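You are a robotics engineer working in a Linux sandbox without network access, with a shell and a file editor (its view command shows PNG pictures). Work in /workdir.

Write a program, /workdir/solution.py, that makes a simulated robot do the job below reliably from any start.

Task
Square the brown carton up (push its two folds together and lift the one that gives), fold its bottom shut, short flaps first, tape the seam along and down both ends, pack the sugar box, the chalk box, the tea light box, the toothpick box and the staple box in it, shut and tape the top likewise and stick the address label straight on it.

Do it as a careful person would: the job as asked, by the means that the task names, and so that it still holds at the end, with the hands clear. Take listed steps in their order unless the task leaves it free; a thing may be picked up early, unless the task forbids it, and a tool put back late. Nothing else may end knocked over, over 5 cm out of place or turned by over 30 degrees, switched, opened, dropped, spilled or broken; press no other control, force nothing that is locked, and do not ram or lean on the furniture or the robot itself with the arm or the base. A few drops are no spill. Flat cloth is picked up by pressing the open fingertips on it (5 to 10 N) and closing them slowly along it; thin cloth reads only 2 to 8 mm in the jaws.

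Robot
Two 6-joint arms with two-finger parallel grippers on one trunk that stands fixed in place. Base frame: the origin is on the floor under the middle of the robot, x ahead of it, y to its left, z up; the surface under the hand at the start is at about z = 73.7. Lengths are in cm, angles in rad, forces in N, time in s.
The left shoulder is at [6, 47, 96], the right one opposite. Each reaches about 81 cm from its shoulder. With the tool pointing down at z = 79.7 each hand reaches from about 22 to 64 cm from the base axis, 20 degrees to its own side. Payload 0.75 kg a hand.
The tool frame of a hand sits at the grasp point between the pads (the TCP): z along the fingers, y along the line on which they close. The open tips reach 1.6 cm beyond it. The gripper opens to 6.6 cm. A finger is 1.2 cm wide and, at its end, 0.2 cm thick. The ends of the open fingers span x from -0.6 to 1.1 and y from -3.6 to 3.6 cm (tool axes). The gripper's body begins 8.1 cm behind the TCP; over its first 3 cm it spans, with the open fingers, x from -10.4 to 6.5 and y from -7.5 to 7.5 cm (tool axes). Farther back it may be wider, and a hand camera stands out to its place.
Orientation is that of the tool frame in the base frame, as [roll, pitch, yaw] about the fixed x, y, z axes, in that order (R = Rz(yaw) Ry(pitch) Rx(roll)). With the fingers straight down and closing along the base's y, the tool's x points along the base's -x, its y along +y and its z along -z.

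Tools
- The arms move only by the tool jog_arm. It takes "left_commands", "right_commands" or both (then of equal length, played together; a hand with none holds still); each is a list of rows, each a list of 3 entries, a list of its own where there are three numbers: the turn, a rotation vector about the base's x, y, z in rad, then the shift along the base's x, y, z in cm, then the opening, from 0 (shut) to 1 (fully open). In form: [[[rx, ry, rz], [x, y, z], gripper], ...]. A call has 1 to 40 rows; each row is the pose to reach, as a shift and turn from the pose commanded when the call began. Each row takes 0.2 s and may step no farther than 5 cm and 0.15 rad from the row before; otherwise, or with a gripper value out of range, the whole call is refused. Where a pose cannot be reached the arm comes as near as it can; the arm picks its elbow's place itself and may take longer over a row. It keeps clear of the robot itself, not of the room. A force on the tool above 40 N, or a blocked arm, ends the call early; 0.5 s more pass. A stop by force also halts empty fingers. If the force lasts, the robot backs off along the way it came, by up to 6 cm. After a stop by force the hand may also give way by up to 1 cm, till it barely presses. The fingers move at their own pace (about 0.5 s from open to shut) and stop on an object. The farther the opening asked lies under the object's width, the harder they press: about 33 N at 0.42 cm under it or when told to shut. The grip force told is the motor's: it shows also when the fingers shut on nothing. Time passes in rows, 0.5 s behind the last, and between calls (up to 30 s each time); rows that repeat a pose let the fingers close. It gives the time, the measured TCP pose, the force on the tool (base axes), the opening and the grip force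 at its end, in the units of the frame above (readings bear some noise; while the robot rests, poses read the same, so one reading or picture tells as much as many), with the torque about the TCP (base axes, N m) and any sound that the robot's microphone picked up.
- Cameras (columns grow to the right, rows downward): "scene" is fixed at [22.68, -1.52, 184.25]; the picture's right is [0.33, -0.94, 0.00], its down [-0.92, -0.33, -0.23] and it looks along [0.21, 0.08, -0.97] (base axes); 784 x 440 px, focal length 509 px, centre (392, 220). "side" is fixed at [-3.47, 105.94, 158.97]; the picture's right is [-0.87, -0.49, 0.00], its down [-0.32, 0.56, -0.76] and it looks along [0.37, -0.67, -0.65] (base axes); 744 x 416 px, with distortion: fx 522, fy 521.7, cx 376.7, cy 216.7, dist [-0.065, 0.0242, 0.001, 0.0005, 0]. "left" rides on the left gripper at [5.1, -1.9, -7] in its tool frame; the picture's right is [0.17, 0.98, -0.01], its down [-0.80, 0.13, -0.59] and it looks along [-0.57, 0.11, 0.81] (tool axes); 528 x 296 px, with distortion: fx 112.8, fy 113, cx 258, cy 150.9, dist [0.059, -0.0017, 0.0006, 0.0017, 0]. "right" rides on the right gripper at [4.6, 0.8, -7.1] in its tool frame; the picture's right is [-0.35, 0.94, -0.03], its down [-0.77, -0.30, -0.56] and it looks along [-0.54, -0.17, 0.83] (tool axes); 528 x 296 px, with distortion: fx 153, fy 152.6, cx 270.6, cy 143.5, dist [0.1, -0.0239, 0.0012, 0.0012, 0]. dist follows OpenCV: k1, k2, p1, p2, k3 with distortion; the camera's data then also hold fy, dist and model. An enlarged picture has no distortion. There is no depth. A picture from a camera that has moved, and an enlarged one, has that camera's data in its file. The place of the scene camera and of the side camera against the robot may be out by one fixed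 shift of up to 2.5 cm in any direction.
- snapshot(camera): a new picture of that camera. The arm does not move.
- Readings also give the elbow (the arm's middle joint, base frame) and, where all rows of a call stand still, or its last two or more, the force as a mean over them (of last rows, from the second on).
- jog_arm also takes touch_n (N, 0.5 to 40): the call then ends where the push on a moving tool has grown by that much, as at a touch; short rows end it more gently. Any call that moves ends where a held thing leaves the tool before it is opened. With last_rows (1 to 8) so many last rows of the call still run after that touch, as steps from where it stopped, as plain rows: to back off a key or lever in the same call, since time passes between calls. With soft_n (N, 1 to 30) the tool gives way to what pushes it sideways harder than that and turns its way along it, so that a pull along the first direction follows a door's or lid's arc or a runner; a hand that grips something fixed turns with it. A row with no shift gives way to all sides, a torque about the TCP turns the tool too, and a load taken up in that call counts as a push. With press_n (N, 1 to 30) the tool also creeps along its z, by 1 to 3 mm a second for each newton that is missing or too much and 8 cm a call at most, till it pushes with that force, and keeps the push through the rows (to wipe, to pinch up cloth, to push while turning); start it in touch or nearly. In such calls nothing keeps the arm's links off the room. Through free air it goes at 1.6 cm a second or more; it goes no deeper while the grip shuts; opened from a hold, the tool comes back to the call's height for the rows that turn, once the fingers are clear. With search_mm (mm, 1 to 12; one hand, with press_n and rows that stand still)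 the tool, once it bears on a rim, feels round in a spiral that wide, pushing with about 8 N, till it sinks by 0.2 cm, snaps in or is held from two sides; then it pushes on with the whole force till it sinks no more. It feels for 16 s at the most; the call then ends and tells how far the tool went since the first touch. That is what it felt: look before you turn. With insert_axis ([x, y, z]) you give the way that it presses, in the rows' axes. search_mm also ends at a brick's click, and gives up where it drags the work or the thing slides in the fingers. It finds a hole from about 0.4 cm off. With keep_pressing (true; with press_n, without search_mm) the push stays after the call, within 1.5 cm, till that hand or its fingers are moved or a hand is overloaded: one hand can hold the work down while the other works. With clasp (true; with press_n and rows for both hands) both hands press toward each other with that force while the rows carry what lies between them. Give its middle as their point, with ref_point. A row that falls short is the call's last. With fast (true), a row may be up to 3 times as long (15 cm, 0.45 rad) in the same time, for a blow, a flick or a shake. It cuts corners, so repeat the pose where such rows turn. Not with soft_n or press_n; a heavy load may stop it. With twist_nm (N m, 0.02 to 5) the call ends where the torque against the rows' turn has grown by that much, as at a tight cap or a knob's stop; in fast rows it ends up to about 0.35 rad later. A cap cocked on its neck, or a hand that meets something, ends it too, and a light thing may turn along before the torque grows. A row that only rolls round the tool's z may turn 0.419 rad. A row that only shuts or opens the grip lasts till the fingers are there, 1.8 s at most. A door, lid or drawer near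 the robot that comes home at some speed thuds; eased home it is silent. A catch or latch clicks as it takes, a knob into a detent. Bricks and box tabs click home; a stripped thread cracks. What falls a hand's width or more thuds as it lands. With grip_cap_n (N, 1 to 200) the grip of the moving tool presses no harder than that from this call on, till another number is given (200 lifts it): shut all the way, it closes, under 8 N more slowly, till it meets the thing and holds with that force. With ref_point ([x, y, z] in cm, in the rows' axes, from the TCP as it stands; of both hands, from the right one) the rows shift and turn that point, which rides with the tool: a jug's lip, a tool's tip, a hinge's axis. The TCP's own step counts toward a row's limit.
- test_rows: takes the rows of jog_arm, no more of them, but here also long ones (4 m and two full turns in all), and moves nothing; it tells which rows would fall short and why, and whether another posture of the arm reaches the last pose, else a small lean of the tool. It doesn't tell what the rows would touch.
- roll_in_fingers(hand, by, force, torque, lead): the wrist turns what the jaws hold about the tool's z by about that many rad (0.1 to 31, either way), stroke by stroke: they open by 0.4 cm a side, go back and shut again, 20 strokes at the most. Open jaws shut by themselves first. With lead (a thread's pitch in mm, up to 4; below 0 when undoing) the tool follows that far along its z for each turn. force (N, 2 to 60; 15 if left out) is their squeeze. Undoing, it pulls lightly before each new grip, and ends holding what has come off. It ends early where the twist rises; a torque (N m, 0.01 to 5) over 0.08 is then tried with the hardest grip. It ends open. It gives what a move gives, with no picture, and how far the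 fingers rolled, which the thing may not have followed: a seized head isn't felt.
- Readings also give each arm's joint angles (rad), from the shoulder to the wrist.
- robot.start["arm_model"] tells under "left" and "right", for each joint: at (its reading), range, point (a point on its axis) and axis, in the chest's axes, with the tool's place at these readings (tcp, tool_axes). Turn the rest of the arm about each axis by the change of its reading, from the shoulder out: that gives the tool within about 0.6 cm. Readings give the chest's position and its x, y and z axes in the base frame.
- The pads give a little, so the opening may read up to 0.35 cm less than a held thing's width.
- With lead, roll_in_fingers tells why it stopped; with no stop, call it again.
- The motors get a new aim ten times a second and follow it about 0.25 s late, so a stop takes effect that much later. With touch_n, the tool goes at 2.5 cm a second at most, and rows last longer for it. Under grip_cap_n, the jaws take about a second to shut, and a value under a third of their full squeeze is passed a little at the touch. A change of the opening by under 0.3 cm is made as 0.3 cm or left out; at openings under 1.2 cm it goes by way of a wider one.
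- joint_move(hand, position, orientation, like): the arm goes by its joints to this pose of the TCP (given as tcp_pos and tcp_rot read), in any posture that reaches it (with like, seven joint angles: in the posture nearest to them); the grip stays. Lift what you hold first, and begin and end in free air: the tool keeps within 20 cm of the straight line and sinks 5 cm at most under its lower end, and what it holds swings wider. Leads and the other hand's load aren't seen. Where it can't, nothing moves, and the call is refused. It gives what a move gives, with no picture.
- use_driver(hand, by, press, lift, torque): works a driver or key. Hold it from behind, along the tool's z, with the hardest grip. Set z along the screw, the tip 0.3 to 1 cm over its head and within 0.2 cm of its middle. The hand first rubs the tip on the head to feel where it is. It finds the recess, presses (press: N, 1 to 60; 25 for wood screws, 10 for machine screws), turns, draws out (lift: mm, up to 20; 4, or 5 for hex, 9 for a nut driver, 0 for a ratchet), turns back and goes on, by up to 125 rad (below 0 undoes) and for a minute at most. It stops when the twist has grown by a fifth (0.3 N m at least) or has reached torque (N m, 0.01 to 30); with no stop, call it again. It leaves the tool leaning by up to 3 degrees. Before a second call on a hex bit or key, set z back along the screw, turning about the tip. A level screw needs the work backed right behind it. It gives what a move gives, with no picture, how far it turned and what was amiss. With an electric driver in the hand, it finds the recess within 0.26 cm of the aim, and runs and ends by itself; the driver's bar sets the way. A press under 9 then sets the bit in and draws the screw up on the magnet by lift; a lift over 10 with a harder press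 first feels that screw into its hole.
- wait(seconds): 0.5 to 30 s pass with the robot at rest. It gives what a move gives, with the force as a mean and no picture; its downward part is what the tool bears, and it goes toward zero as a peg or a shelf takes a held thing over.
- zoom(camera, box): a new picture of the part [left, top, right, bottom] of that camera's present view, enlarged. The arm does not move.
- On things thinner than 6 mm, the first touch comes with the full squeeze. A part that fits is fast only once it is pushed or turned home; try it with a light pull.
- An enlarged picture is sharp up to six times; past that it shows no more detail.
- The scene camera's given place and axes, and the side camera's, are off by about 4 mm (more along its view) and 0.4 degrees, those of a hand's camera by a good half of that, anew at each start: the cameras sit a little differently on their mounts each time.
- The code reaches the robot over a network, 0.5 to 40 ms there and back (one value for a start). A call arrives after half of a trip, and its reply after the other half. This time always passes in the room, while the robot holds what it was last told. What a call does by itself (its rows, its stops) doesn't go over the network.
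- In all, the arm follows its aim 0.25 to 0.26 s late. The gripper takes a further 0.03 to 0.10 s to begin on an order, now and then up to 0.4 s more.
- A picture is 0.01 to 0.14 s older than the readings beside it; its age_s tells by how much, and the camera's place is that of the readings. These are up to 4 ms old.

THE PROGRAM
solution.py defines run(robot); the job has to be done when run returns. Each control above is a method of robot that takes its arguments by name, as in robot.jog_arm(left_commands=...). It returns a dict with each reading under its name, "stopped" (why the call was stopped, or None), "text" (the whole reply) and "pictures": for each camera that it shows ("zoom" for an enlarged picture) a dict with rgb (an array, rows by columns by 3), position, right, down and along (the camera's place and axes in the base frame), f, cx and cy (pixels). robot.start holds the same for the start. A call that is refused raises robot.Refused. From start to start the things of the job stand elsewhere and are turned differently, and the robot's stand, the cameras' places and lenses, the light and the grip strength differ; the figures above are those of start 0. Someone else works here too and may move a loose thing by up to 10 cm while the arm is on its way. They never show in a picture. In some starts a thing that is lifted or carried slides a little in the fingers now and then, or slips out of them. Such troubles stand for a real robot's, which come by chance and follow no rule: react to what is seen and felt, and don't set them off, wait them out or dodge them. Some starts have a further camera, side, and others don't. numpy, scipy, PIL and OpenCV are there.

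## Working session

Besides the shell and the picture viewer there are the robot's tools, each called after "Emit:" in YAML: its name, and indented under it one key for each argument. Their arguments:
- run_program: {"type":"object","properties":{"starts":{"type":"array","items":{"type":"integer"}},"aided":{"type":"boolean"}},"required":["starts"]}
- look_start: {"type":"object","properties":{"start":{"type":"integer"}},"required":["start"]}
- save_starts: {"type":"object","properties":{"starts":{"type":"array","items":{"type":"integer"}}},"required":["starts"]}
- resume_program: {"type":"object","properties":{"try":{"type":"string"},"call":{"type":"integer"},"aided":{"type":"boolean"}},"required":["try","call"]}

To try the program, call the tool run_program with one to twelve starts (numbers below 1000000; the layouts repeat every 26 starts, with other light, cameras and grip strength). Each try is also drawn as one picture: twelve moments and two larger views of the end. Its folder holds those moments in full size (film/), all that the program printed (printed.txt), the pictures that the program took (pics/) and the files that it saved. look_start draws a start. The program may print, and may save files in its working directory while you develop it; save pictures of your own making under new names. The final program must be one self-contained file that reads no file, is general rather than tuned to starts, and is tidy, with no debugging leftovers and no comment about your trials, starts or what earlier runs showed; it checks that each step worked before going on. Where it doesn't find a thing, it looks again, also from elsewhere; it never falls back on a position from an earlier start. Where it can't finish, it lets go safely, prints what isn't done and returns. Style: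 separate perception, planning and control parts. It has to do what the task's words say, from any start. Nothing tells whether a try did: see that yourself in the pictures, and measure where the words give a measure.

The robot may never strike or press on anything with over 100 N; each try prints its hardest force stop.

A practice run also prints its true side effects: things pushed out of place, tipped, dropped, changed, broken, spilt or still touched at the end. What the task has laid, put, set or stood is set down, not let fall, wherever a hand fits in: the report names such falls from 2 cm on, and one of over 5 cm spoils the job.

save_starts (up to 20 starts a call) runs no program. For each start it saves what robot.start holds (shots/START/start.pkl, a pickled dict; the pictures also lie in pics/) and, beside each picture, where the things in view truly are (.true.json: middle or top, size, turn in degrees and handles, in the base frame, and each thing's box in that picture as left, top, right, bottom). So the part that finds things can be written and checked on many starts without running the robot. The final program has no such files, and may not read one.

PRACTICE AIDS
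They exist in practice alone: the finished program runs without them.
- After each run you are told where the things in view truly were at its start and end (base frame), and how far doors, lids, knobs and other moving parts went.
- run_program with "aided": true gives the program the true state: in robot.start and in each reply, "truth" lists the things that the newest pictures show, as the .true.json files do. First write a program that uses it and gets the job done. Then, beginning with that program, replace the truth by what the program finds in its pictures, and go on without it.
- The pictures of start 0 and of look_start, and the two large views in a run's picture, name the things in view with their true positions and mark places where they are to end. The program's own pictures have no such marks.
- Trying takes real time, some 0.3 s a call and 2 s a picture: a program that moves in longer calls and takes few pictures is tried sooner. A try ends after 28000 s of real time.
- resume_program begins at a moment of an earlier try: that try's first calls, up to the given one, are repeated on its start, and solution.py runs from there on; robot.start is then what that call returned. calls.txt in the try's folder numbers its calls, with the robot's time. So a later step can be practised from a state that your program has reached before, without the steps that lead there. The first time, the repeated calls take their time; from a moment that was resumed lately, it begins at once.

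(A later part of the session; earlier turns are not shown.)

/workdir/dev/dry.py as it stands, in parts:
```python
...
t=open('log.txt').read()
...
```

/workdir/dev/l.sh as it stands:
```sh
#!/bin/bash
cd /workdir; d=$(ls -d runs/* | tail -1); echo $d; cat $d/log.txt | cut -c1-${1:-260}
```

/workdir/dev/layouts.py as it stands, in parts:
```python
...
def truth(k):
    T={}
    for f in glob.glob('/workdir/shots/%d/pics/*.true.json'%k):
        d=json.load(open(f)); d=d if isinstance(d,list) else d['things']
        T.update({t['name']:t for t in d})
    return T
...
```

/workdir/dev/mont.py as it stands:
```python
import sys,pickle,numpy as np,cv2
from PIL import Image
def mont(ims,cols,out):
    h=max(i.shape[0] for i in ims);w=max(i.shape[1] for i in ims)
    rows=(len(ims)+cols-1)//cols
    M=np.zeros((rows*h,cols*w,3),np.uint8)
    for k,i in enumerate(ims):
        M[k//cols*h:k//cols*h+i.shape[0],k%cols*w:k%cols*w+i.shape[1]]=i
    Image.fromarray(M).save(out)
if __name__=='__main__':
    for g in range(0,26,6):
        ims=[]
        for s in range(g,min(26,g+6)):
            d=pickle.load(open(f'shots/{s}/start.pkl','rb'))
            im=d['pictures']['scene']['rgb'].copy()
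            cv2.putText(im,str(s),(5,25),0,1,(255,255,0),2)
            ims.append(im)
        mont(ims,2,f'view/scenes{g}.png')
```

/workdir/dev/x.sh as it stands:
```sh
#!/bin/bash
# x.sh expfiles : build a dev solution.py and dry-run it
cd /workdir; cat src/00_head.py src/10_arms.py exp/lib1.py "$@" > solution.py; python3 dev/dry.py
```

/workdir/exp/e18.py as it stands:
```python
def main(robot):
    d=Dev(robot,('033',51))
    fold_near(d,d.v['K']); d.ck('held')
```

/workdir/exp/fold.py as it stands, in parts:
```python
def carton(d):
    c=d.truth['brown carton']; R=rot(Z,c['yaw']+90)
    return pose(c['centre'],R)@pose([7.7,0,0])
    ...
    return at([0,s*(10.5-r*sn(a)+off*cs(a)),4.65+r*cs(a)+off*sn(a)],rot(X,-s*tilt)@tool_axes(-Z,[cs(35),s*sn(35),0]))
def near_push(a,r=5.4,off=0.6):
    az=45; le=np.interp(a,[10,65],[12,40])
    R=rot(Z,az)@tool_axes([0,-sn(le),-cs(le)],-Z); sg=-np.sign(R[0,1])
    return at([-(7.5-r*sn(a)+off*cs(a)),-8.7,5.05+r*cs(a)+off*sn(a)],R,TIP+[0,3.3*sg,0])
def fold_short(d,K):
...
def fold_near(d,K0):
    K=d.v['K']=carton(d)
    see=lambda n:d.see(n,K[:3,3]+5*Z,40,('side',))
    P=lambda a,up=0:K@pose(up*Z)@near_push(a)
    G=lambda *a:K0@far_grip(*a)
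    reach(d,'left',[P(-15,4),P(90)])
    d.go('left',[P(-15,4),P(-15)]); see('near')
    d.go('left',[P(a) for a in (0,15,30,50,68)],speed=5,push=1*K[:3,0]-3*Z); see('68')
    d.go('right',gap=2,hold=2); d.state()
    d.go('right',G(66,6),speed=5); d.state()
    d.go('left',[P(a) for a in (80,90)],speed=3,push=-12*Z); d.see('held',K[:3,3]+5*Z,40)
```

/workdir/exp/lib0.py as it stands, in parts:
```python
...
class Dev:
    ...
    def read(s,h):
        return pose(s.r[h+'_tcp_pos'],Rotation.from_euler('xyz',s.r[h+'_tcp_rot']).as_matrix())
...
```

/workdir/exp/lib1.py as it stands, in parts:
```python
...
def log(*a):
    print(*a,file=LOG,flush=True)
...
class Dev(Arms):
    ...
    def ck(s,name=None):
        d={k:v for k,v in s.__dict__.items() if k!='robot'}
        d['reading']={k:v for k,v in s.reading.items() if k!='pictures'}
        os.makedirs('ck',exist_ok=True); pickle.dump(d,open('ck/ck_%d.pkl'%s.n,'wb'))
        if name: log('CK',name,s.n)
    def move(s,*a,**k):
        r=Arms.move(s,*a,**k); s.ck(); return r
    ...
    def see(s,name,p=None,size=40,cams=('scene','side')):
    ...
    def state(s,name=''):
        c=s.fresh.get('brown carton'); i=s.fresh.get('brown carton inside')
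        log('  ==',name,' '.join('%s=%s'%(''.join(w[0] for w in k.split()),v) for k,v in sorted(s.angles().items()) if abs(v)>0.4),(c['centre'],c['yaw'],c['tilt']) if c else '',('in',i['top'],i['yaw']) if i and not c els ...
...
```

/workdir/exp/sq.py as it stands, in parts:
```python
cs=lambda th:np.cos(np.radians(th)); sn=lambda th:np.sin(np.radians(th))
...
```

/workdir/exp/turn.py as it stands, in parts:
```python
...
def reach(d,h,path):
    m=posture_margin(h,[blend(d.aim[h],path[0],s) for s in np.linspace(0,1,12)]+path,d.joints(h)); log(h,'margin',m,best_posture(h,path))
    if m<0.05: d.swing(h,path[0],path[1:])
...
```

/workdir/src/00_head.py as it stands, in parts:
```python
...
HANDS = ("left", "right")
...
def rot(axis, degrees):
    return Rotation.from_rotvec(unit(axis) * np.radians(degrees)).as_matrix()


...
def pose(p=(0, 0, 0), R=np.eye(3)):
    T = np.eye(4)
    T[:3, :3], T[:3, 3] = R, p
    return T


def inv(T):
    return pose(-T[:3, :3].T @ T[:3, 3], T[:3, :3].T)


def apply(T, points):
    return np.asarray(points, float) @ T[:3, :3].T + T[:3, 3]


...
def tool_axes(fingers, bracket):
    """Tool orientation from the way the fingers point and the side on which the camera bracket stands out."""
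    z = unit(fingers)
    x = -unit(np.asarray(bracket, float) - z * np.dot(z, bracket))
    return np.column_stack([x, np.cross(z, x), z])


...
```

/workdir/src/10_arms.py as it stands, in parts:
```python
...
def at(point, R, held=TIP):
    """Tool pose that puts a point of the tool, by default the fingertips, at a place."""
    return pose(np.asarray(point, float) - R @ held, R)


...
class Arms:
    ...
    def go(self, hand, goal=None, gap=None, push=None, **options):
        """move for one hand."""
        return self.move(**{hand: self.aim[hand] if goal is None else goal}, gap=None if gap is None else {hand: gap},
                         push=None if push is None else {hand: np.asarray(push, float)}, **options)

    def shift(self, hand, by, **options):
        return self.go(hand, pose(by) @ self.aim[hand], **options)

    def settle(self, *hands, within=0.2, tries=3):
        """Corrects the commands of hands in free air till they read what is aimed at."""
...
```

```bash
cd /workdir && dev/l.sh 130 | tail -44; python3 dev/v.py c=4 s=0.6 g=0.7 'v*'
```

```text
runs/035_start8
left margin -0.5103173753060188 (np.float64(0.19487063947499428), array([-1.14,  0.77,  0.54,  0.06,  1.63,  2.85]))
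#53 l [31.7 -5.8 96. ] e [ 0.05  0.02 -0.05] 0.2 F [  6 -11   2] o 6.6
  == near bb=65.1 bt=1.5 bw=92.6 fb=-1.4 lb=86.9 rb=89.0 rw=87.4 ([31.5, 0.5, 85.9], -93.0, 90) 
#55 l [36.6 -7.3 95.1] e [-1.79 -1.21  1.53] 3.3 F [-2 -5  8] o 6.6
  == 68 bb=65.8 bw=92.0 fb=29.1 lb=87.6 lw=88.0 rb=89.0 rw=88.0 ([32.5, -0.1, 85.9], -94.0, 90) 
#57 r [40.7 -8.1 93.2] e [ 0.63 -0.47  0.18] 1.4 F [2 0 1] o 2.03
  ==  bb=59.8 bw=91.9 fb=30.1 lb=87.6 lw=88.1 rb=88.8 rw=88.1 ([32.5, -0.1, 85.8], -94.0, 90) 
#58 r [ 40.2 -13.5  93.1] e [-0.06  0.13 -0.07] 0.2 F [ 3  3 -4] o 1.98
  ==  bb=35.9 bw=91.5 fb=12.0 lb=83.5 lw=88.5 rb=87.3 rw=88.5 ([35.0, -0.1, 85.8], -82.0, 90) 
#59 l [39.1 -6.2 92.7] e [0.14 0.01 1.17] 2.0 F [-2  6 16] o 6.6
  == held bb=34.6 bw=91.2 fb=15.9 ft=-1.0 lb=83.6 rb=86.8 rw=88.8 ([35.1, -0.3, 85.8], -82.0, 90) 
CK held 61
/workdir/runs/035_start8 4
```

View /workdir/view/a.png

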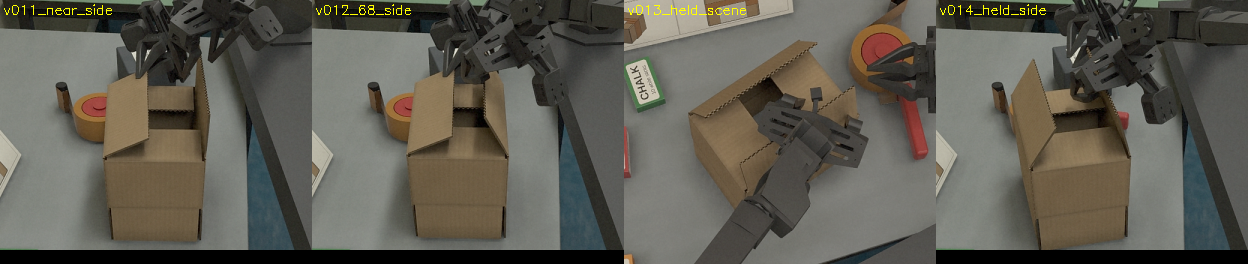

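```bash
cd /workdir && python3 - <<'E'
s=open('exp/fold.py').read()
a=s.index("    d.go('left',[P(a) for a in (0,15")
s=s[:a]+'''    for a in (0,20,40,55,70):
        N=5.5*min(a/25,1); x=K[:3,0]
        d.move(P(a),push={'left':N*(cs(a)*x-sn(a)*Z),'right':-N*cs(a)*x},speed=5)
        if a: d.settle(*HANDS,within=0.4,tries=1)
        d.state(a)
    see('70')
    d.move(gap={'right':2},push={'left':-9*Z,'right':0*Z},hold=2); d.state()
    d.trim={h:np.zeros(6) for h in HANDS}
    d.move(d.aim['left'],G(66,6),speed=5); d.state()
    d.go('left',[P(a) for a in (80,90)],speed=3,push=-15*Z); d.see('held',K[:3,3]+5*Z,40)
'''
open('exp/fold.py','w').write(s)
E
dev/x.sh exp/sq.py exp/turn.py exp/fold.py exp/e18.py
```

```text
DRY swing 52 left
DRY ok
```

Emit:
resume_program:
  try: "033_start8"
  call: 51
  aided: true

```text
start 8: the program ran to its end; ended at 102 s after 18 calls; force stops 0; side effects: branch carton back bottom is still touched; branch carton front bottom is still touched; picture: runs/036_start8/film.png
truly, at the start (base frame, cm): brown carton middle [35.6, 12.9, 73.4], turned -95.0 degrees; sugar box middle [36.2, 35.0, 75.0], turned 71.0 degrees; brown carton inside top [31.1, 13.2, 81.0], turned -95.0 degrees; chalk box middle [64.1, 14.6, 74.3], turned -6.0 degrees; tea light box middle [54.4, 24.1, 74.9], turned -22.0 degrees; toothpick box middle [67.4, 27.3, 74.9], turned 80.0 degrees; staple box middle [48.9, 48.4, 74.5], turned 83.0 degrees; address label middle [35.0, -40.8, 80.7], turned -79.0 degrees; brown carton back bottom flap middle [25.5, -1.4, 74.3], turned to 0.0 degrees (shut 90.0, open 0.0); brown carton back wall middle [34.4, -2.1, 74.3], turned to 178.0 degrees (shut 90.0, open 0.0); brown carton front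 bottom flap middle [26.7, 13.6, 73.4], turned to 0.0 degrees (shut 90.0, open 0.0); brown carton back top flap middle [43.3, -2.8, 74.3], turned to 0.0 degrees (shut 90.0, open 0.0); brown carton left bottom flap middle [27.3, 16.5, 74.0], turned to 0.0 degrees (shut 90.0, open 0.0); brown carton left wall middle [35.8, 15.9, 74.0], turned to 2.0 degrees (shut 90.0, open 0.0); brown carton front top flap middle [44.4, 12.2, 73.4], turned to 0.0 degrees (shut 90.0, open 0.0); brown carton left top flap middle [44.3, 15.2, 74.0], turned to 0.0 degrees (shut 90.0, open 0.0)
truly, at the end (base frame, cm): brown carton middle [34.4, 0.9, 85.8], turned -96.0 degrees; sugar box middle [36.2, 35.0, 75.0], turned 71.0 degrees; brown carton inside top [42.0, 0.1, 90.3], turned -96.0 degrees; chalk box middle [64.1, 14.6, 74.3], turned -6.0 degrees; tea light box middle [54.4, 24.1, 74.9], turned -22.0 degrees; toothpick box middle [67.4, 27.3, 74.9], turned 80.0 degrees; staple box middle [48.9, 48.4, 74.5], turned 83.0 degrees; address label middle [35.0, -40.8, 80.7], turned -79.0 degrees; brown carton right bottom flap middle [41.5, -7.1, 90.6], turned to 89.1 degrees (shut 90.0, open 0.0); brown carton front bottom flap middle [37.5, 0.6, 93.1], turned to 54.2 degrees (shut 90.0, open 0.0); brown carton back bottom flap middle [46.1, -0.9, 92.4], turned to 66.9 degrees (shut 90.0, open 0.0); brown carton right wall middle [41.0, -10.8, 85.8], turned to 87.4 degrees (shut 90.0, open 0.0); brown carton left bottom flap middle [42.5, 6.6, 90.6], turned to 88.8 degrees (shut 90.0, open 0.0); brown carton back wall middle [49.6, -1.3, 85.8], turned to 92.6 degrees (shut 90.0, open 0.0); brown carton right top flap middle [40.9, -10.8, 77.3], turned to -0.0 degrees (shut 90.0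, open 0.0); brown carton left wall middle [43.0, 10.4, 85.8], turned to 87.4 degrees (shut 90.0, open 0.0)
truly, parts that move: brown carton back bottom flap turns from 90 (shut) to 0 (open) degrees: 0 at the start, 0 to 68.3 on the way, 66.9 at the end; brown carton back wall turns from 90 (shut) to 0 (open) degrees: 178 at the start, 92 to 178 on the way, 92.6 at the end; brown carton front bottom flap turns from 90 (shut) to 0 (open) degrees: 0 at the start, -1.4 to 54.2 on the way, 54.2 at the end; brown carton back top flap turns from 90 (shut) to 0 (open) degrees: 0 at the start, 0 to 2.1 on the way, 1.7 at the end; brown carton left bottom flap turns from 90 (shut) to 0 (open) degrees: 0 at the start, 0 to 88.8 on the way, 88.8 at the end; brown carton left wall turns from 90 (shut) to 0 (open) degrees: 2 at the start, 2 to 88 on the way, 87.4 at the end; brown carton front top flap turns from 90 (shut) to 0 (open) degrees: 0 at the start, 0 to 0 on the way, 0 at the end; brown carton left top flap turns from 90 (shut) to 0 (open) degrees: 0 at the start, 0 to 0 on the way, 0 at the end
```

```bash
cd /workdir && dev/l.sh 130 | tail -44; python3 dev/v.py c=4 s=0.6 g=0.7 'v*'
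```

```text
runs/036_start8
left margin -0.5103173753060188 (np.float64(0.19487063947499428), array([-1.14,  0.77,  0.54,  0.06,  1.63,  2.85]))
#53 l [31.7 -5.8 96. ] e [ 0.05  0.02 -0.05] 0.2 F [  6 -11   2] o 6.6
  == near bb=65.1 bt=1.5 bw=92.6 fb=-1.4 lb=86.9 rb=89.0 rw=87.4 ([31.5, 0.5, 85.9], -93.0, 90) 
#55 l [33.1 -5.8 96.5] e [0.07 0.04 0.12] 0.1 F [-5  9 -2] o 6.6
#55 r [40.  -7.4 93.3] e [-0.13  0.18  0.29] 1.3 F [0 1 2] o 0.29
  == 0 bb=65.1 bt=1.5 bw=92.6 lb=86.9 rb=89.0 rw=87.4 ([31.5, 0.5, 85.9], -93.0, 90) 
#56 l [34.2 -6.2 96. ] e [-0.68 -0.27 -0.22] 1.3 F [  0 -12   1] o 6.6
#56 r [40.  -7.6 93.1] e [-0.11  0.05  0.16] 1.2 F [4 1 1] o 0.26
#57 l [34.2 -6.2 96. ] e [-0.67 -0.23 -0.21] 1.2 F [-5 -1 -3] o 6.6
  == 20 bb=66.7 bt=1.3 bw=92.4 fb=10.8 lb=87.2 rb=89.1 rw=87.6 ([31.5, 0.4, 85.9], -94.0, 90) 
#58 l [35.4 -6.6 95.5] e [-1.16 -0.54  0.06] 1.7 F [-4 -8  2] o 6.6
#58 r [40.1 -7.7 93. ] e [ 0.01 -0.04  0.04] 0.9 F [4 0 2] o 0.26
#59 l [35.6 -6.5 95.5] e [-1.   -0.48  0.05] 1.0 F [-4 -9  1] o 6.6
  == 40 bb=67.9 bt=1.7 bw=92.1 fb=24.7 lb=87.6 rb=89.1 rw=87.9 ([31.7, 0.2, 85.9], -94.0, 90) 
#60 l [36.8 -6.7 94.6] e [-0.83 -0.61  0.11] 0.5 F [-2 -9  3] o 6.6
#60 r [40.1 -7.7 93. ] e [ 0.05 -0.05  0.04] 0.9 F [5 1 2] o 0.26
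#61 l [37.4 -6.2 94.6] e [-0.23 -0.11  0.03] 0.4 F [ -4 -10   4] o 6.6
  == 55 bb=67.6 bw=92.6 fb=45.2 lb=88.6 lw=87.4 rb=89.1 rw=87.4 ([31.8, 0.3, 85.8], -94.0, 90) 
#62 l [38.2 -6.5 94.2] e [-0.3  -0.33  0.85] 1.1 F [-5 -6  6] o 6.58
#62 r [40.5 -8.  92.9] e [ 0.4  -0.39 -0.04] 1.2 F [4 0 2] o 0.26
#63 l [38.2 -6.5 94.2] e [-0.26 -0.33  0.84] 1.3 F [-4 -5 10] o 6.58
#63 r [40.5 -8.  92.9] e [ 0.42 -0.4  -0.04] 1.1 F [5 0 1] o 0.26
  == 70 bb=68.1 bw=92.6 fb=51.3 lb=88.7 lw=87.4 rb=89.1 rw=87.4 ([32.3, 0.1, 85.8], -95.0, 90) 
  == 70 bb=68.1 bw=92.6 fb=51.3 lb=88.7 lw=87.4 rb=89.1 rw=87.4 ([32.3, 0.1, 85.8], -95.0, 90) 
#65 l [39.7 -5.4 94. ] e [1.27 0.73 0.67] 1.7 F [-2 -2  8] o 6.6
#65 r [39.7 -7.3 92.9] e [-0.38  0.28 -0.05] 0.9 F [1 0 2] o 2.0
  ==  bb=68.3 bw=92.6 fb=53.5 lb=88.8 lw=87.4 rb=89.1 rw=87.4 ([34.0, 1.1, 85.8], -95.0, 90) 
#66 l [39.5 -5.4 94. ] e [1.03 0.73 0.65] 1.2 F [-1  4  8] o 6.6
#66 r [ 40.3 -13.7  93.2] e [ 0.01 -0.08  0.06] 0.2 F [ 3  3 -4] o 1.95
  ==  bb=67.4 bw=92.6 fb=53.6 lb=88.8 lw=87.4 rb=89.1 rw=87.4 ([33.8, 1.1, 85.8], -95.0, 90) 
#67 l [40.  -5.8 94. ] e [1.05 0.42 2.42] 2.3 F [-5 10 22] o 6.6
  == held bb=66.9 bw=92.6 fb=54.2 lb=88.8 lw=87.4 rb=89.1 rw=87.4 ([34.4, 0.9, 85.8], -96.0, 90) 
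CK held 69
/workdir/runs/036_start8 4
```

View /workdir/view/a.png

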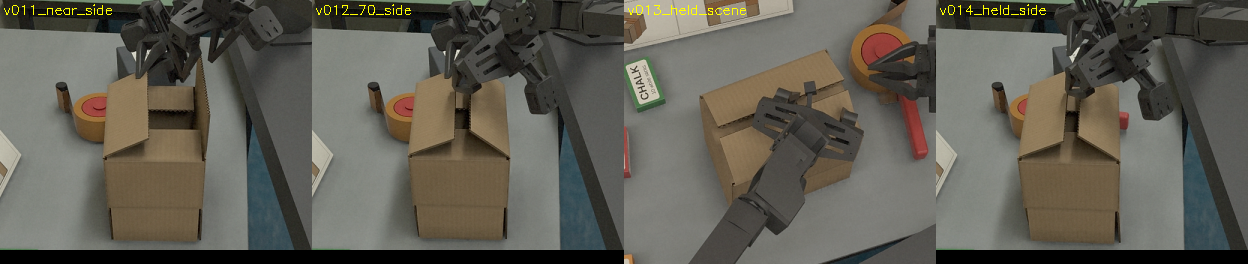

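```bash
cd /workdir && python3 - <<'E'
s=open('exp/fold.py').read()
s=s.replace("def near_push(a,r=5.4,off=0.6)","def near_push(a,r=5.8,off=0.2)").replace("TIP+[0,3.3*sg,0]","[-0.6,3.3*sg,1.6]").replace('P(-15','P(-18')
a=s.index("    for a in (0,20,40,55,70)")
s=s[:a]+'''    for a in (0,20,40,55,68,80):
        N=6*min(a/25,1); x=K[:3,0]
        d.move(P(a),G(np.interp(a,[0,55],[68,80])),push={'left':N*(cs(a)*x-sn(a)*Z),'right':-N*cs(a)*x},speed=5)
        d.state(a)
    see('80')
    d.move(gap={'right':1.5},push={'left':-8*Z,'right':0*Z},hold=2); d.state()
    d.move(d.aim['left'],G(78,6),speed=5); d.state()
    d.go('left',[P(a) for a in (85,90)],speed=3,push=-15*Z); d.see('held',K[:3,3]+5*Z,40)
'''
open('exp/fold.py','w').write(s)
E
dev/x.sh exp/sq.py exp/turn.py exp/fold.py exp/e18.py
```

```text
near(d,d.v['K']); d.ck('held')
    ~~~~~~~~~^^^^^^^^^^^^
  File "/workdir/solution.py", line 434, in fold_near
    reach(d,'left',[P(-18,4),P(90)])
    ~~~~~^^^^^^^^^^^^^^^^^^^^^^^^^^^
  File "/workdir/solution.py", line 382, in reach
    if m<0.05: d.swing(h,path[0],path[1:])
               ~~~~~~~^^^^^^^^^^^^^^^^^^^^
  File "/workdir/solution.py", line 187, in swing
    raise Halt(f"the {hand} hand cannot reach {T[:3, 3].round()}")
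<run_path>.Halt: the left hand cannot reach [ 32.  -6. 102.]
```

Emit:
resume_program:
  try: "033_start8"
  call: 51
  aided: true

```text
start 8: the program ran to its end; ended at 84 s after 0 calls; force stops 0; side effects: branch carton back bottom is still touched; picture: runs/037_start8/film.png
truly, at the start (base frame, cm): brown carton middle [35.6, 12.9, 73.4], turned -95.0 degrees; sugar box middle [36.2, 35.0, 75.0], turned 71.0 degrees; brown carton inside top [31.1, 13.2, 81.0], turned -95.0 degrees; chalk box middle [64.1, 14.6, 74.3], turned -6.0 degrees; tea light box middle [54.4, 24.1, 74.9], turned -22.0 degrees; toothpick box middle [67.4, 27.3, 74.9], turned 80.0 degrees; staple box middle [48.9, 48.4, 74.5], turned 83.0 degrees; address label middle [35.0, -40.8, 80.7], turned -79.0 degrees; brown carton back bottom flap middle [25.5, -1.4, 74.3], turned to 0.0 degrees (shut 90.0, open 0.0); brown carton back wall middle [34.4, -2.1, 74.3], turned to 178.0 degrees (shut 90.0, open 0.0); brown carton front bottom flap middle [26.7, 13.6, 73.4], turned to 0.0 degrees (shut 90.0, open 0.0); brown carton back top flap middle [43.3, -2.8, 74.3], turned to 0.0 degrees (shut 90.0, open 0.0); brown carton left bottom flap middle [27.3, 16.5, 74.0], turned to 0.0 degrees (shut 90.0, open 0.0); brown carton left wall middle [35.8, 15.9, 74.0], turned to 2.0 degrees (shut 90.0, open 0.0); brown carton front top flap middle [44.4, 12.2, 73.4], turned to 0.0 degrees (shut 90.0, open 0.0); brown carton left top flap middle [44.3, 15.2, 74.0], turned to 0.0 degrees (shut 90.0, open 0.0)
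truly, at the end (base frame, cm): brown carton middle [31.4, 0.6, 85.9], turned -93.0 degrees; sugar box middle [36.2, 35.0, 75.0], turned 71.0 degrees; brown carton inside top [39.1, 0.1, 90.3], turned -93.0 degrees; chalk box middle [64.1, 14.6, 74.3], turned -6.0 degrees; tea light box middle [54.4, 24.1, 74.9], turned -22.0 degrees; toothpick box middle [67.4, 27.3, 74.9], turned 80.0 degrees; staple box middle [48.9, 48.4, 74.5], turned 83.0 degrees; address label middle [35.0, -40.8, 80.7], turned -79.0 degrees; brown carton right bottom flap middle [38.9, -7.1, 90.6], turned to 89.0 degrees (shut 90.0, open 0.0); brown carton right wall middle [38.5, -10.9, 85.8], turned to 87.4 degrees (shut 90.0, open 0.0); brown carton front bottom flap middle [31.3, 0.5, 94.7], turned to -1.4 degrees (shut 90.0, open 0.0); brown carton back bottom flap middle [43.3, -0.8, 92.6], turned to 64.3 degrees (shut 90.0, open 0.0); brown carton left bottom flap middle [39.3, 6.7, 90.8], turned to 86.8 degrees (shut 90.0, open 0.0); brown carton back wall middle [46.7, -1.0, 85.9], turned to 92.6 degrees (shut 90.0, open 0.0); brown carton right top flap middle [38.5, -10.8, 77.3], turned to -0.0 degrees (shut 90.0, open 0.0); brown carton left wall middle [39.7, 10.5, 85.9], turned to 87.4 degrees (shut 90.0, open 0.0)
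truly, parts that move: brown carton back bottom flap turns from 90 (shut) to 0 (open) degrees: 0 at the start, 0 to 64.3 on the way, 64.3 at the end; brown carton back wall turns from 90 (shut) to 0 (open) degrees: 178 at the start, 92.6 to 178 on the way, 92.6 at the end; brown carton front bottom flap turns from 90 (shut) to 0 (open) degrees: 0 at the start, -1.4 to 0 on the way, -1.4 at the end; brown carton back top flap turns from 90 (shut) to 0 (open) degrees: 0 at the start, 0 to 0 on the way, 0 at the end; brown carton left bottom flap turns from 90 (shut) to 0 (open) degrees: 0 at the start, 0 to 86.8 on the way, 86.8 at the end; brown carton left wall turns from 90 (shut) to 0 (open) degrees: 2 at the start, 2 to 87.4 on the way, 87.4 at the end; brown carton front top flap turns from 90 (shut) to 0 (open) degrees: 0 at the start, 0 to 0 on the way, 0 at the end; brown carton left top flap turns from 90 (shut) to 0 (open) degrees: 0 at the start, 0 to 0 on the way, 0 at the end
```

```bash
cd /workdir && dev/l.sh 130 | tail -22; python3 dev/v.py c=4 s=0.6 g=0.7 'v*'
```

```text
runs/037_start8
left margin -1.0 (-1.0, None)
Traceback (most recent call last):
  File "solution.py", line 337, in run
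    try: main(robot)
         ~~~~^^^^^^^
  File "solution.py", line 446, in main
    fold_near(d,d.v['K']); d.ck('held')
    ~~~~~~~~~^^^^^^^^^^^^
  File "solution.py", line 434, in fold_near
    reach(d,'left',[P(-18,4),P(90)])
    ~~~~~^^^^^^^^^^^^^^^^^^^^^^^^^^^
  File "solution.py", line 382, in reach
    if m<0.05: d.swing(h,path[0],path[1:])
               ~~~~~~~^^^^^^^^^^^^^^^^^^^^
  File "solution.py", line 187, in swing
    raise Halt(f"the {hand} hand cannot reach {T[:3, 3].round()}")
<run_path>.Halt: the left hand cannot reach [ 32.  -6. 102.]

/workdir/runs/037_start8 0
```

View /workdir/view/a.png

```text
The path /workdir/view/a.png does not exist. Please provide a valid path.
```

```bash
cd /workdir && sed -i 's/\[10,65\],\[12,40\]/[10,65],[18,40]/' exp/fold.py && dev/x.sh exp/sq.py exp/turn.py exp/fold.py exp/e18.py
```

```text
DRY swing 52 left
DRY ok
```

Emit:
resume_program:
  try: "033_start8"
  call: 51
  aided: true

```text
start 8: the program ran to its end; ended at 99 s after 15 calls; force stops 0; side effects: branch carton back bottom is still touched; branch carton front bottom is still touched; picture: runs/038_start8/film.png
truly, at the start (base frame, cm): brown carton middle [35.6, 12.9, 73.4], turned -95.0 degrees; sugar box middle [36.2, 35.0, 75.0], turned 71.0 degrees; brown carton inside top [31.1, 13.2, 81.0], turned -95.0 degrees; chalk box middle [64.1, 14.6, 74.3], turned -6.0 degrees; tea light box middle [54.4, 24.1, 74.9], turned -22.0 degrees; toothpick box middle [67.4, 27.3, 74.9], turned 80.0 degrees; staple box middle [48.9, 48.4, 74.5], turned 83.0 degrees; address label middle [35.0, -40.8, 80.7], turned -79.0 degrees; brown carton back bottom flap middle [25.5, -1.4, 74.3], turned to 0.0 degrees (shut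 90.0, open 0.0); brown carton back wall middle [34.4, -2.1, 74.3], turned to 178.0 degrees (shut 90.0, open 0.0); brown carton front bottom flap middle [26.7, 13.6, 73.4], turned to 0.0 degrees (shut 90.0, open 0.0); brown carton back top flap middle [43.3, -2.8, 74.3], turned to 0.0 degrees (shut 90.0, open 0.0); brown carton left bottom flap middle [27.3, 16.5, 74.0], turned to 0.0 degrees (shut 90.0, open 0.0); brown carton left wall middle [35.8, 15.9, 74.0], turned to 2.0 degrees (shut 90.0, open 0.0); brown carton front top flap middle [44.4, 12.2, 73.4], turned to 0.0 degrees (shut 90.0, open 0.0); brown carton left top flap middle [44.3, 15.2, 74.0], turned to 0.0 degrees (shut 90.0, open 0.0)
truly, at the end (base frame, cm): brown carton middle [31.8, 0.3, 85.8], turned -94.0 degrees; sugar box middle [36.2, 35.0, 75.0], turned 71.0 degrees; brown carton inside top [39.5, -0.2, 90.3], turned -94.0 degrees; chalk box middle [64.1, 14.6, 74.3], turned -6.0 degrees; tea light box middle [54.4, 24.1, 74.9], turned -22.0 degrees; toothpick box middle [67.4, 27.3, 74.9], turned 80.0 degrees; staple box middle [48.9, 48.4, 74.5], turned 83.0 degrees; address label middle [35.0, -40.8, 80.7], turned -79.0 degrees; brown carton right bottom flap middle [39.2, -7.4, 90.5], turned to 89.5 degrees (shut 90.0, open 0.0); brown carton front bottom flap middle [35.6, 0.1, 91.5], turned to 81.6 degrees (shut 90.0, open 0.0); brown carton back bottom flap middle [43.3, -1.1, 91.3], turned to 83.7 degrees (shut 90.0, open 0.0); brown carton right wall middle [38.8, -11.2, 85.8], turned to 87.4 degrees (shut 90.0, open 0.0); brown carton back wall middle [47.1, -1.3, 85.8], turned to 92.6 degrees (shut 90.0, open 0.0); brown carton left bottom flap middle [39.8, 6.4, 90.5], turned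 to 89.5 degrees (shut 90.0, open 0.0); brown carton right top flap middle [38.7, -11.2, 77.3], turned to -0.0 degrees (shut 90.0, open 0.0); brown carton left wall middle [40.2, 10.1, 85.8], turned to 87.4 degrees (shut 90.0, open 0.0)
truly, parts that move: brown carton back bottom flap turns from 90 (shut) to 0 (open) degrees: 0 at the start, 0 to 83.7 on the way, 83.7 at the end; brown carton back wall turns from 90 (shut) to 0 (open) degrees: 178 at the start, 92.4 to 178 on the way, 92.6 at the end; brown carton front bottom flap turns from 90 (shut) to 0 (open) degrees: 0 at the start, -1.4 to 81.6 on the way, 81.6 at the end; brown carton back top flap turns from 90 (shut) to 0 (open) degrees: 0 at the start, 0 to 1.6 on the way, 1.2 at the end; brown carton left bottom flap turns from 90 (shut) to 0 (open) degrees: 0 at the start, 0 to 89.5 on the way, 89.5 at the end; brown carton left wall turns from 90 (shut) to 0 (open) degrees: 2 at the start, 2 to 87.4 on the way, 87.4 at the end; brown carton front top flap turns from 90 (shut) to 0 (open) degrees: 0 at the start, 0 to 0 on the way, 0 at the end; brown carton left top flap turns from 90 (shut) to 0 (open) degrees: 0 at the start, 0 to 0 on the way, 0 at the end
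```

```bash
cd /workdir && dev/l.sh 130 | tail -22; python3 dev/v.py c=4 s=0.6 g=0.7 'v*'
```

```text
#57 l [36.8 -7.3 96. ] e [-0.86 -0.68  0.02] 1.1 F [ -1 -10   3] o 6.6
#57 r [39.9 -7.7 92.4] e [ 0.09 -0.12  0.11] 1.3 F [6 2 3] o 0.26
  == 40 bb=74.8 bt=1.5 bw=92.4 fb=31.6 lb=88.2 rb=89.3 rw=87.6 ([31.9, 0.2, 85.8], -94.0, 90) 
#58 l [37.8 -7.4 95.1] e [-0.93 -0.75  0.15] 1.1 F [-1 -8  3] o 6.6
#58 r [39.8 -7.7 92.1] e [ 0.06 -0.03  0.12] 1.4 F [4 1 3] o 0.29
  == 55 bb=77.9 bt=1.4 bw=92.6 fb=43.0 lb=88.6 rb=89.4 rw=87.4 ([31.9, 0.2, 85.8], -94.0, 90) 
#59 l [38.4 -7.4 94.3] e [-0.94 -0.75  0.49] 1.2 F [ 1 -8  6] o 6.6
#59 r [39.8 -7.6 92. ] e [ 0.02 -0.02  0.09] 1.1 F [2 0 2] o 0.26
  == 68 bb=78.2 bt=1.2 bw=92.6 fb=53.8 lb=88.8 rb=89.4 rw=87.4 ([31.9, 0.3, 85.8], -94.0, 90) 
#60 l [38.9 -7.3 93.3] e [-0.83 -0.63  0.58] 1.4 F [-3  0  5] o 6.6
#60 r [39.7 -7.6 92. ] e [-0.07  0.05  0.05] 1.1 F [2 2 3] o 0.26
  == 80 bb=78.3 bw=92.6 fb=67.0 lb=89.1 lw=87.4 rb=89.4 rw=87.4 ([31.8, 0.3, 85.8], -94.0, 90) 
  == 80 bb=78.3 bw=92.6 fb=67.1 lb=89.1 lw=87.4 rb=89.4 rw=87.4 ([31.8, 0.3, 85.8], -94.0, 90) 
#62 l [39.  -7.2 93.2] e [-0.73 -0.58  0.53] 0.9 F [-4  2  6] o 6.6
#62 r [39.8 -7.6 92.5] e [0.06 0.03 0.52] 1.4 F [ 0 -1  7] o 1.25
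  ==  bb=72.6 bw=92.6 fb=67.8 lb=89.1 lw=87.4 rb=89.4 rw=87.4 ([31.8, 0.3, 85.8], -94.0, 90) 
#63 l [39.  -7.2 93.2] e [-0.72 -0.54  0.49] 0.8 F [-2  1  6] o 6.6
#63 r [ 40.  -13.6  92. ] e [ 0.05  0.05 -0.11] 0.1 F [ 3  2 -4] o 1.48
  ==  bb=72.8 bw=92.6 fb=68.3 lb=89.1 lw=87.4 rb=89.3 rw=87.4 ([31.8, 0.3, 85.8], -94.0, 90) 
#64 l [39.3 -7.2 92. ] e [-0.56 -0.48  0.33] 0.7 F [ 1 -4 11] o 6.6
  == held bb=83.7 bw=92.6 fb=81.6 lb=89.5 lw=87.4 rb=89.5 rw=87.4 ([31.8, 0.3, 85.8], -94.0, 90) 
CK held 66
/workdir/runs/038_start8 4
```

View /workdir/view/a.png

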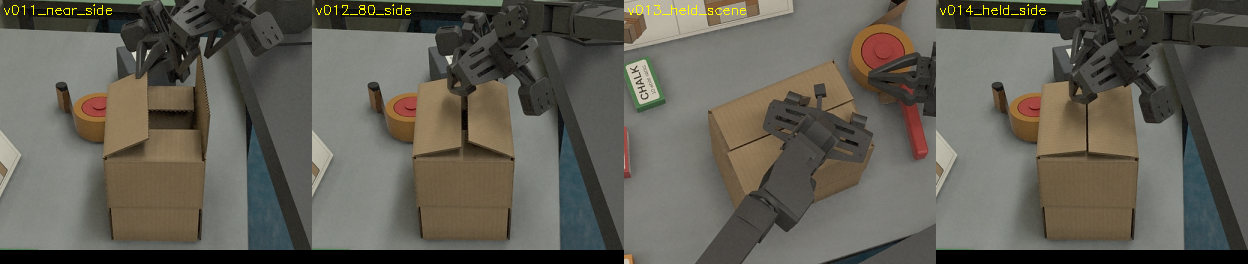

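```bash
cd /workdir && cat > exp/gun.py <<'E'
GUN_MID=np.array([9.35,1.75,0]); ROLLER=np.array([23.55,-3.35,0])
def gun_pose(t,R0):
    def res(x):
        R=Rotation.from_rotvec(x[:3]).as_matrix()@R0; p=x[3:]
        yaw=np.degrees(np.arctan2(R[1,0],R[0,0])); h=np.hypot(R[0,0],R[1,0])
        ext=np.abs(R[2])@[30.7,12.5,5.8]
        return np.r_[p-t['handles'][0],p+R@GUN_MID-t['centre'],((yaw-t['yaw']+180)%360-180)*0.1*h*(h>0.4),0.1*(np.degrees(np.arccos(R[2,2]))-t['tilt']),0.7*(ext-np.diff(t['foot_top_z'])),x[:3]*0.05]
    x=optimize.least_squares(res,np.r_[0,0,0,t['handles'][0]]).x
    return pose(x[3:],Rotation.from_rotvec(x[:3]).as_matrix()@R0)
def gun_in_hand(d,keep=True):
    T=d.pose('right')
    if hasattr(d.robot,'fake') or 'red tape gun' not in d.fresh: log('  no gun truth'); return
    G=gun_pose(d.fresh['red tape gun'],(T@d.v['H'])[:3,:3]); H=inv(T)@G; Q=inv(carton(d))@G
    if keep: d.v['H']=H
    log('  gun in hand',H[:3,3].round(1),'e',H[:3,0],'rollerK',apply(Q,ROLLER).round(1),'eK',Q[:3,0],'wK',Q[:3,2])
def gun_at(roller,lean,yaw=0):
    return at(roller,rot(Z,yaw)@rot(X,lean)@np.column_stack([-Z,Y,X]),ROLLER)
def pick_gun(d,along=3.0):
    g=d.v['g']=d.truth['red tape gun']
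    ax=rot(Z,g['yaw'])@X; R=tool_axes(-Z+0.4*ax,ax); p=np.array(g['handles'][0])+ax*along
    reach(d,'right',[pose(p+[0,0,12],R),pose(p,R)])
    d.go('right',[pose([0,-6,3])@d.aim['right'],pose(p+[0,0,12],R),pose(p+[0,0,6],R)],gap=5.3)
    d.go('right',pose(p+[0,0,0.2],R),speed=6)
    d.go('right',gap=0,hold=4)
    d.burden['right']=(3.0,np.array([0,0,10.])); d.v['H']=pose([0,0,-along+0.6],np.column_stack([Z,Y,-X]))
    d.go('right',[pose(p+ax*20.5*(1-cs(a))+Z*20.5*sn(a),R) for a in (15,30,45,60,72)],speed=8)
    d.shift('right',Z*5,hold=3); gun_in_hand(d)
E
cat > exp/e20.py <<'E'
def main(robot):
    d=Dev(robot,('038',66)); K=carton(d)
    d.shift('left',-0.5*Z,push=-18*Z); d.state()
    pick_gun(d); d.ck('gun')
    W=lambda *a:K@gun_at(*a)@inv(d.v['H'])
    d.go('right',pose(14*Z)@d.aim['right'])
    d.go('right',[W([9,-18,12],35,-25),W([10,0,10],45,-25),W([6,17,8],45,-15),W([0,16,2],40)]); gun_in_hand(d)
    d.go('right',W([0,14,1],40),speed=5); gun_in_hand(d)
    d.see('pre',apply(K,[0,10,8]),35,('side','scene','right')); d.ck('pre')
E
dev/x.sh exp/sq.py exp/turn.py exp/fold.py exp/gun.py exp/e20.py
```

```text
DRY swing 68 right
DRY ok
```

```bash
cd /workdir && python3 - <<'E'
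s=open('exp/gun.py').read()
s=s.replace("    reach(d,'right',[pose(p+[0,0,12],R),pose(p,R)])\n    d.go('right',[pose([0,-6,3])@d.aim['right'],pose(p","    d.shift('right',[0,-14,5]); reach(d,'right',[pose(p+[0,-8,20],R),pose(p,R)])\n    d.go('right',[pose(p")
open('exp/gun.py','w').write(s)
E
dev/x.sh exp/sq.py exp/turn.py exp/fold.py exp/gun.py exp/e20.py
```

```text
DRY ok
```

Emit:
resume_program:
  try: "038_start8"
  call: 66
  aided: true

```text
start 8: the program ran to its end; ended at 123 s after 13 calls; force stops 0; side effects: branch carton back bottom is still touched; branch carton front bottom is still touched; tape gun is still touched; picture: runs/039_start8/film.png
truly, at the start (base frame, cm): brown carton middle [35.6, 12.9, 73.4], turned -95.0 degrees; sugar box middle [36.2, 35.0, 75.0], turned 71.0 degrees; brown carton inside top [31.1, 13.2, 81.0], turned -95.0 degrees; chalk box middle [64.1, 14.6, 74.3], turned -6.0 degrees; tea light box middle [54.4, 24.1, 74.9], turned -22.0 degrees; toothpick box middle [67.4, 27.3, 74.9], turned 80.0 degrees; staple box middle [48.9, 48.4, 74.5], turned 83.0 degrees; address label middle [35.0, -40.8, 80.7], turned -79.0 degrees; brown carton back bottom flap middle [25.5, -1.4, 74.3], turned to 0.0 degrees (shut 90.0, open 0.0); brown carton back wall middle [34.4, -2.1, 74.3], turned to 178.0 degrees (shut 90.0, open 0.0); brown carton front bottom flap middle [26.7, 13.6, 73.4], turned to 0.0 degrees (shut 90.0, open 0.0); brown carton back top flap middle [43.3, -2.8, 74.3], turned to 0.0 degrees (shut 90.0, open 0.0); brown carton left bottom flap middle [27.3, 16.5, 74.0], turned to 0.0 degrees (shut 90.0, open 0.0); brown carton left wall middle [35.8, 15.9, 74.0], turned to 2.0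 degrees (shut 90.0, open 0.0); brown carton front top flap middle [44.4, 12.2, 73.4], turned to 0.0 degrees (shut 90.0, open 0.0); brown carton left top flap middle [44.3, 15.2, 74.0], turned to 0.0 degrees (shut 90.0, open 0.0)
truly, at the end (base frame, cm): brown carton middle [31.9, 0.4, 85.8], turned -94.0 degrees; sugar box middle [36.2, 35.0, 75.0], turned 71.0 degrees; brown carton inside top [39.6, -0.1, 90.3], turned -94.0 degrees; chalk box middle [64.1, 14.6, 74.3], turned -6.0 degrees; tea light box middle [54.4, 24.1, 74.9], turned -22.0 degrees; toothpick box middle [67.4, 27.3, 74.9], turned 80.0 degrees; staple box middle [48.9, 48.4, 74.5], turned 83.0 degrees; address label middle [35.0, -40.8, 80.7], turned -79.0 degrees; brown carton right bottom flap middle [39.2, -7.3, 90.5], turned to 90.0 degrees (shut 90.0, open 0.0); brown carton front bottom flap middle [35.7, 0.2, 90.9], turned to 89.6 degrees (shut 90.0, open 0.0); brown carton back bottom flap middle [43.4, -1.0, 90.9], turned to 90.3 degrees (shut 90.0, open 0.0); brown carton right wall middle [38.8, -11.1, 85.8], turned to 87.4 degrees (shut 90.0, open 0.0); red tape gun middle [43.1, 7.9, 101.2], turned 49.0 degrees; brown carton back wall middle [47.2, -1.2, 85.8], turned to 92.6 degrees (shut 90.0, open 0.0); brown carton left bottom flap middle [39.9, 6.5, 90.5], turned to 90.0 degrees (shut 90.0, open 0.0); brown carton right top flap middle [38.8, -11.1, 77.3], turned to -0.0 degrees (shut 90.0, open 0.0)
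truly, parts that move: brown carton back bottom flap turns from 90 (shut) to 0 (open) degrees: 0 at the start, 0 to 90.3 on the way, 90.3 at the end; brown carton back wall turns from 90 (shut) to 0 (open) degrees: 178 at the start, 92.4 to 178 on the way, 92.6 at the end; brown carton front bottom flap turns from 90 (shut) to 0 (open) degrees: 0 at the start, -1.4 to 89.6 on the way, 89.6 at the end; brown carton back top flap turns from 90 (shut) to 0 (open) degrees: 0 at the start, 0 to 1.6 on the way, 1.2 at the end; brown carton left bottom flap turns from 90 (shut) to 0 (open) degrees: 0 at the start, 0 to 90 on the way, 90 at the end; brown carton left wall turns from 90 (shut) to 0 (open) degrees: 2 at the start, 2 to 87.4 on the way, 87.4 at the end; brown carton front top flap turns from 90 (shut) to 0 (open) degrees: 0 at the start, 0 to 0 on the way, 0 at the end; brown carton left top flap turns from 90 (shut) to 0 (open) degrees: 0 at the start, 0 to 0 on the way, 0 at the end
```

```bash
cd /workdir && dev/l.sh 170 | tail -22; python3 dev/v.py c=3 s=0.8 g=0.7 'v*'
```

```text
runs/039_start8
#67 l [39.3 -7.1 91.3] e [-0.51 -0.39  0.15] 0.3 F [ 0 -5 16] o 6.53
  ==  bb=90.3 bw=92.6 fb=89.2 lb=90.0 lw=87.4 rb=90.0 rw=87.4 ([31.9, 0.4, 85.8], -94.0, 90) 
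#68 r [ 40.  -27.6  97.2] e [0.11 0.04 0.1 ] 0.3 F [ 4  2 -4] o 1.48
right margin 0.4126355526878044 (np.float64(0.42438527654527924), array([ 0.61, -0.09,  2.07, -0.37,  0.96,  1.11]))
#69 r [ 38.5 -23.7  80.7] e [-0.03 -0.01  0.2 ] 0.2 F [1 2 2] o 5.28
#70 r [ 38.5 -23.7  74.7] e [-0.04  0.03 -0.04] 0.1 F [0 0 2] o 5.28
#71 r [ 38.5 -23.6  74.7] e [-0.01  0.12 -0.04] 0.6 F [-1  0  4] o 2.21
#72 r [ 51.8 -28.2  93.9] e [-0.16 -0.09 -0.14] 0.3 F [-5 -3 -4] o 2.18
#73 r [ 51.8 -28.3  98.7] e [-0.2  -0.19 -0.29] 0.3 F [ 1  0 -7] o 2.18
  no gun truth
CK gun 73
#74 r [ 51.9 -28.2 112.8] e [-0.09 -0.1  -0.26] 0.2 F [-6 -3 -8] o 2.18
#75 r [ 39.4   5.7 104. ] e [-0.22 -0.05 -0.9 ] 1.4 F [ 0  0 -3] o 2.21
  no gun truth
#76 r [ 39.1   3.9 103.6] e [-0.46  0.13 -0.32] 0.6 F [ 8 10 -2] o 2.21
  no gun truth
  == pre bb=90.3 bw=92.6 fb=89.6 lb=90.0 rb=90.0 rw=87.4 ([31.9, 0.4, 85.8], -94.0, 90) 
CK pre 79
/workdir/runs/039_start8 3
```

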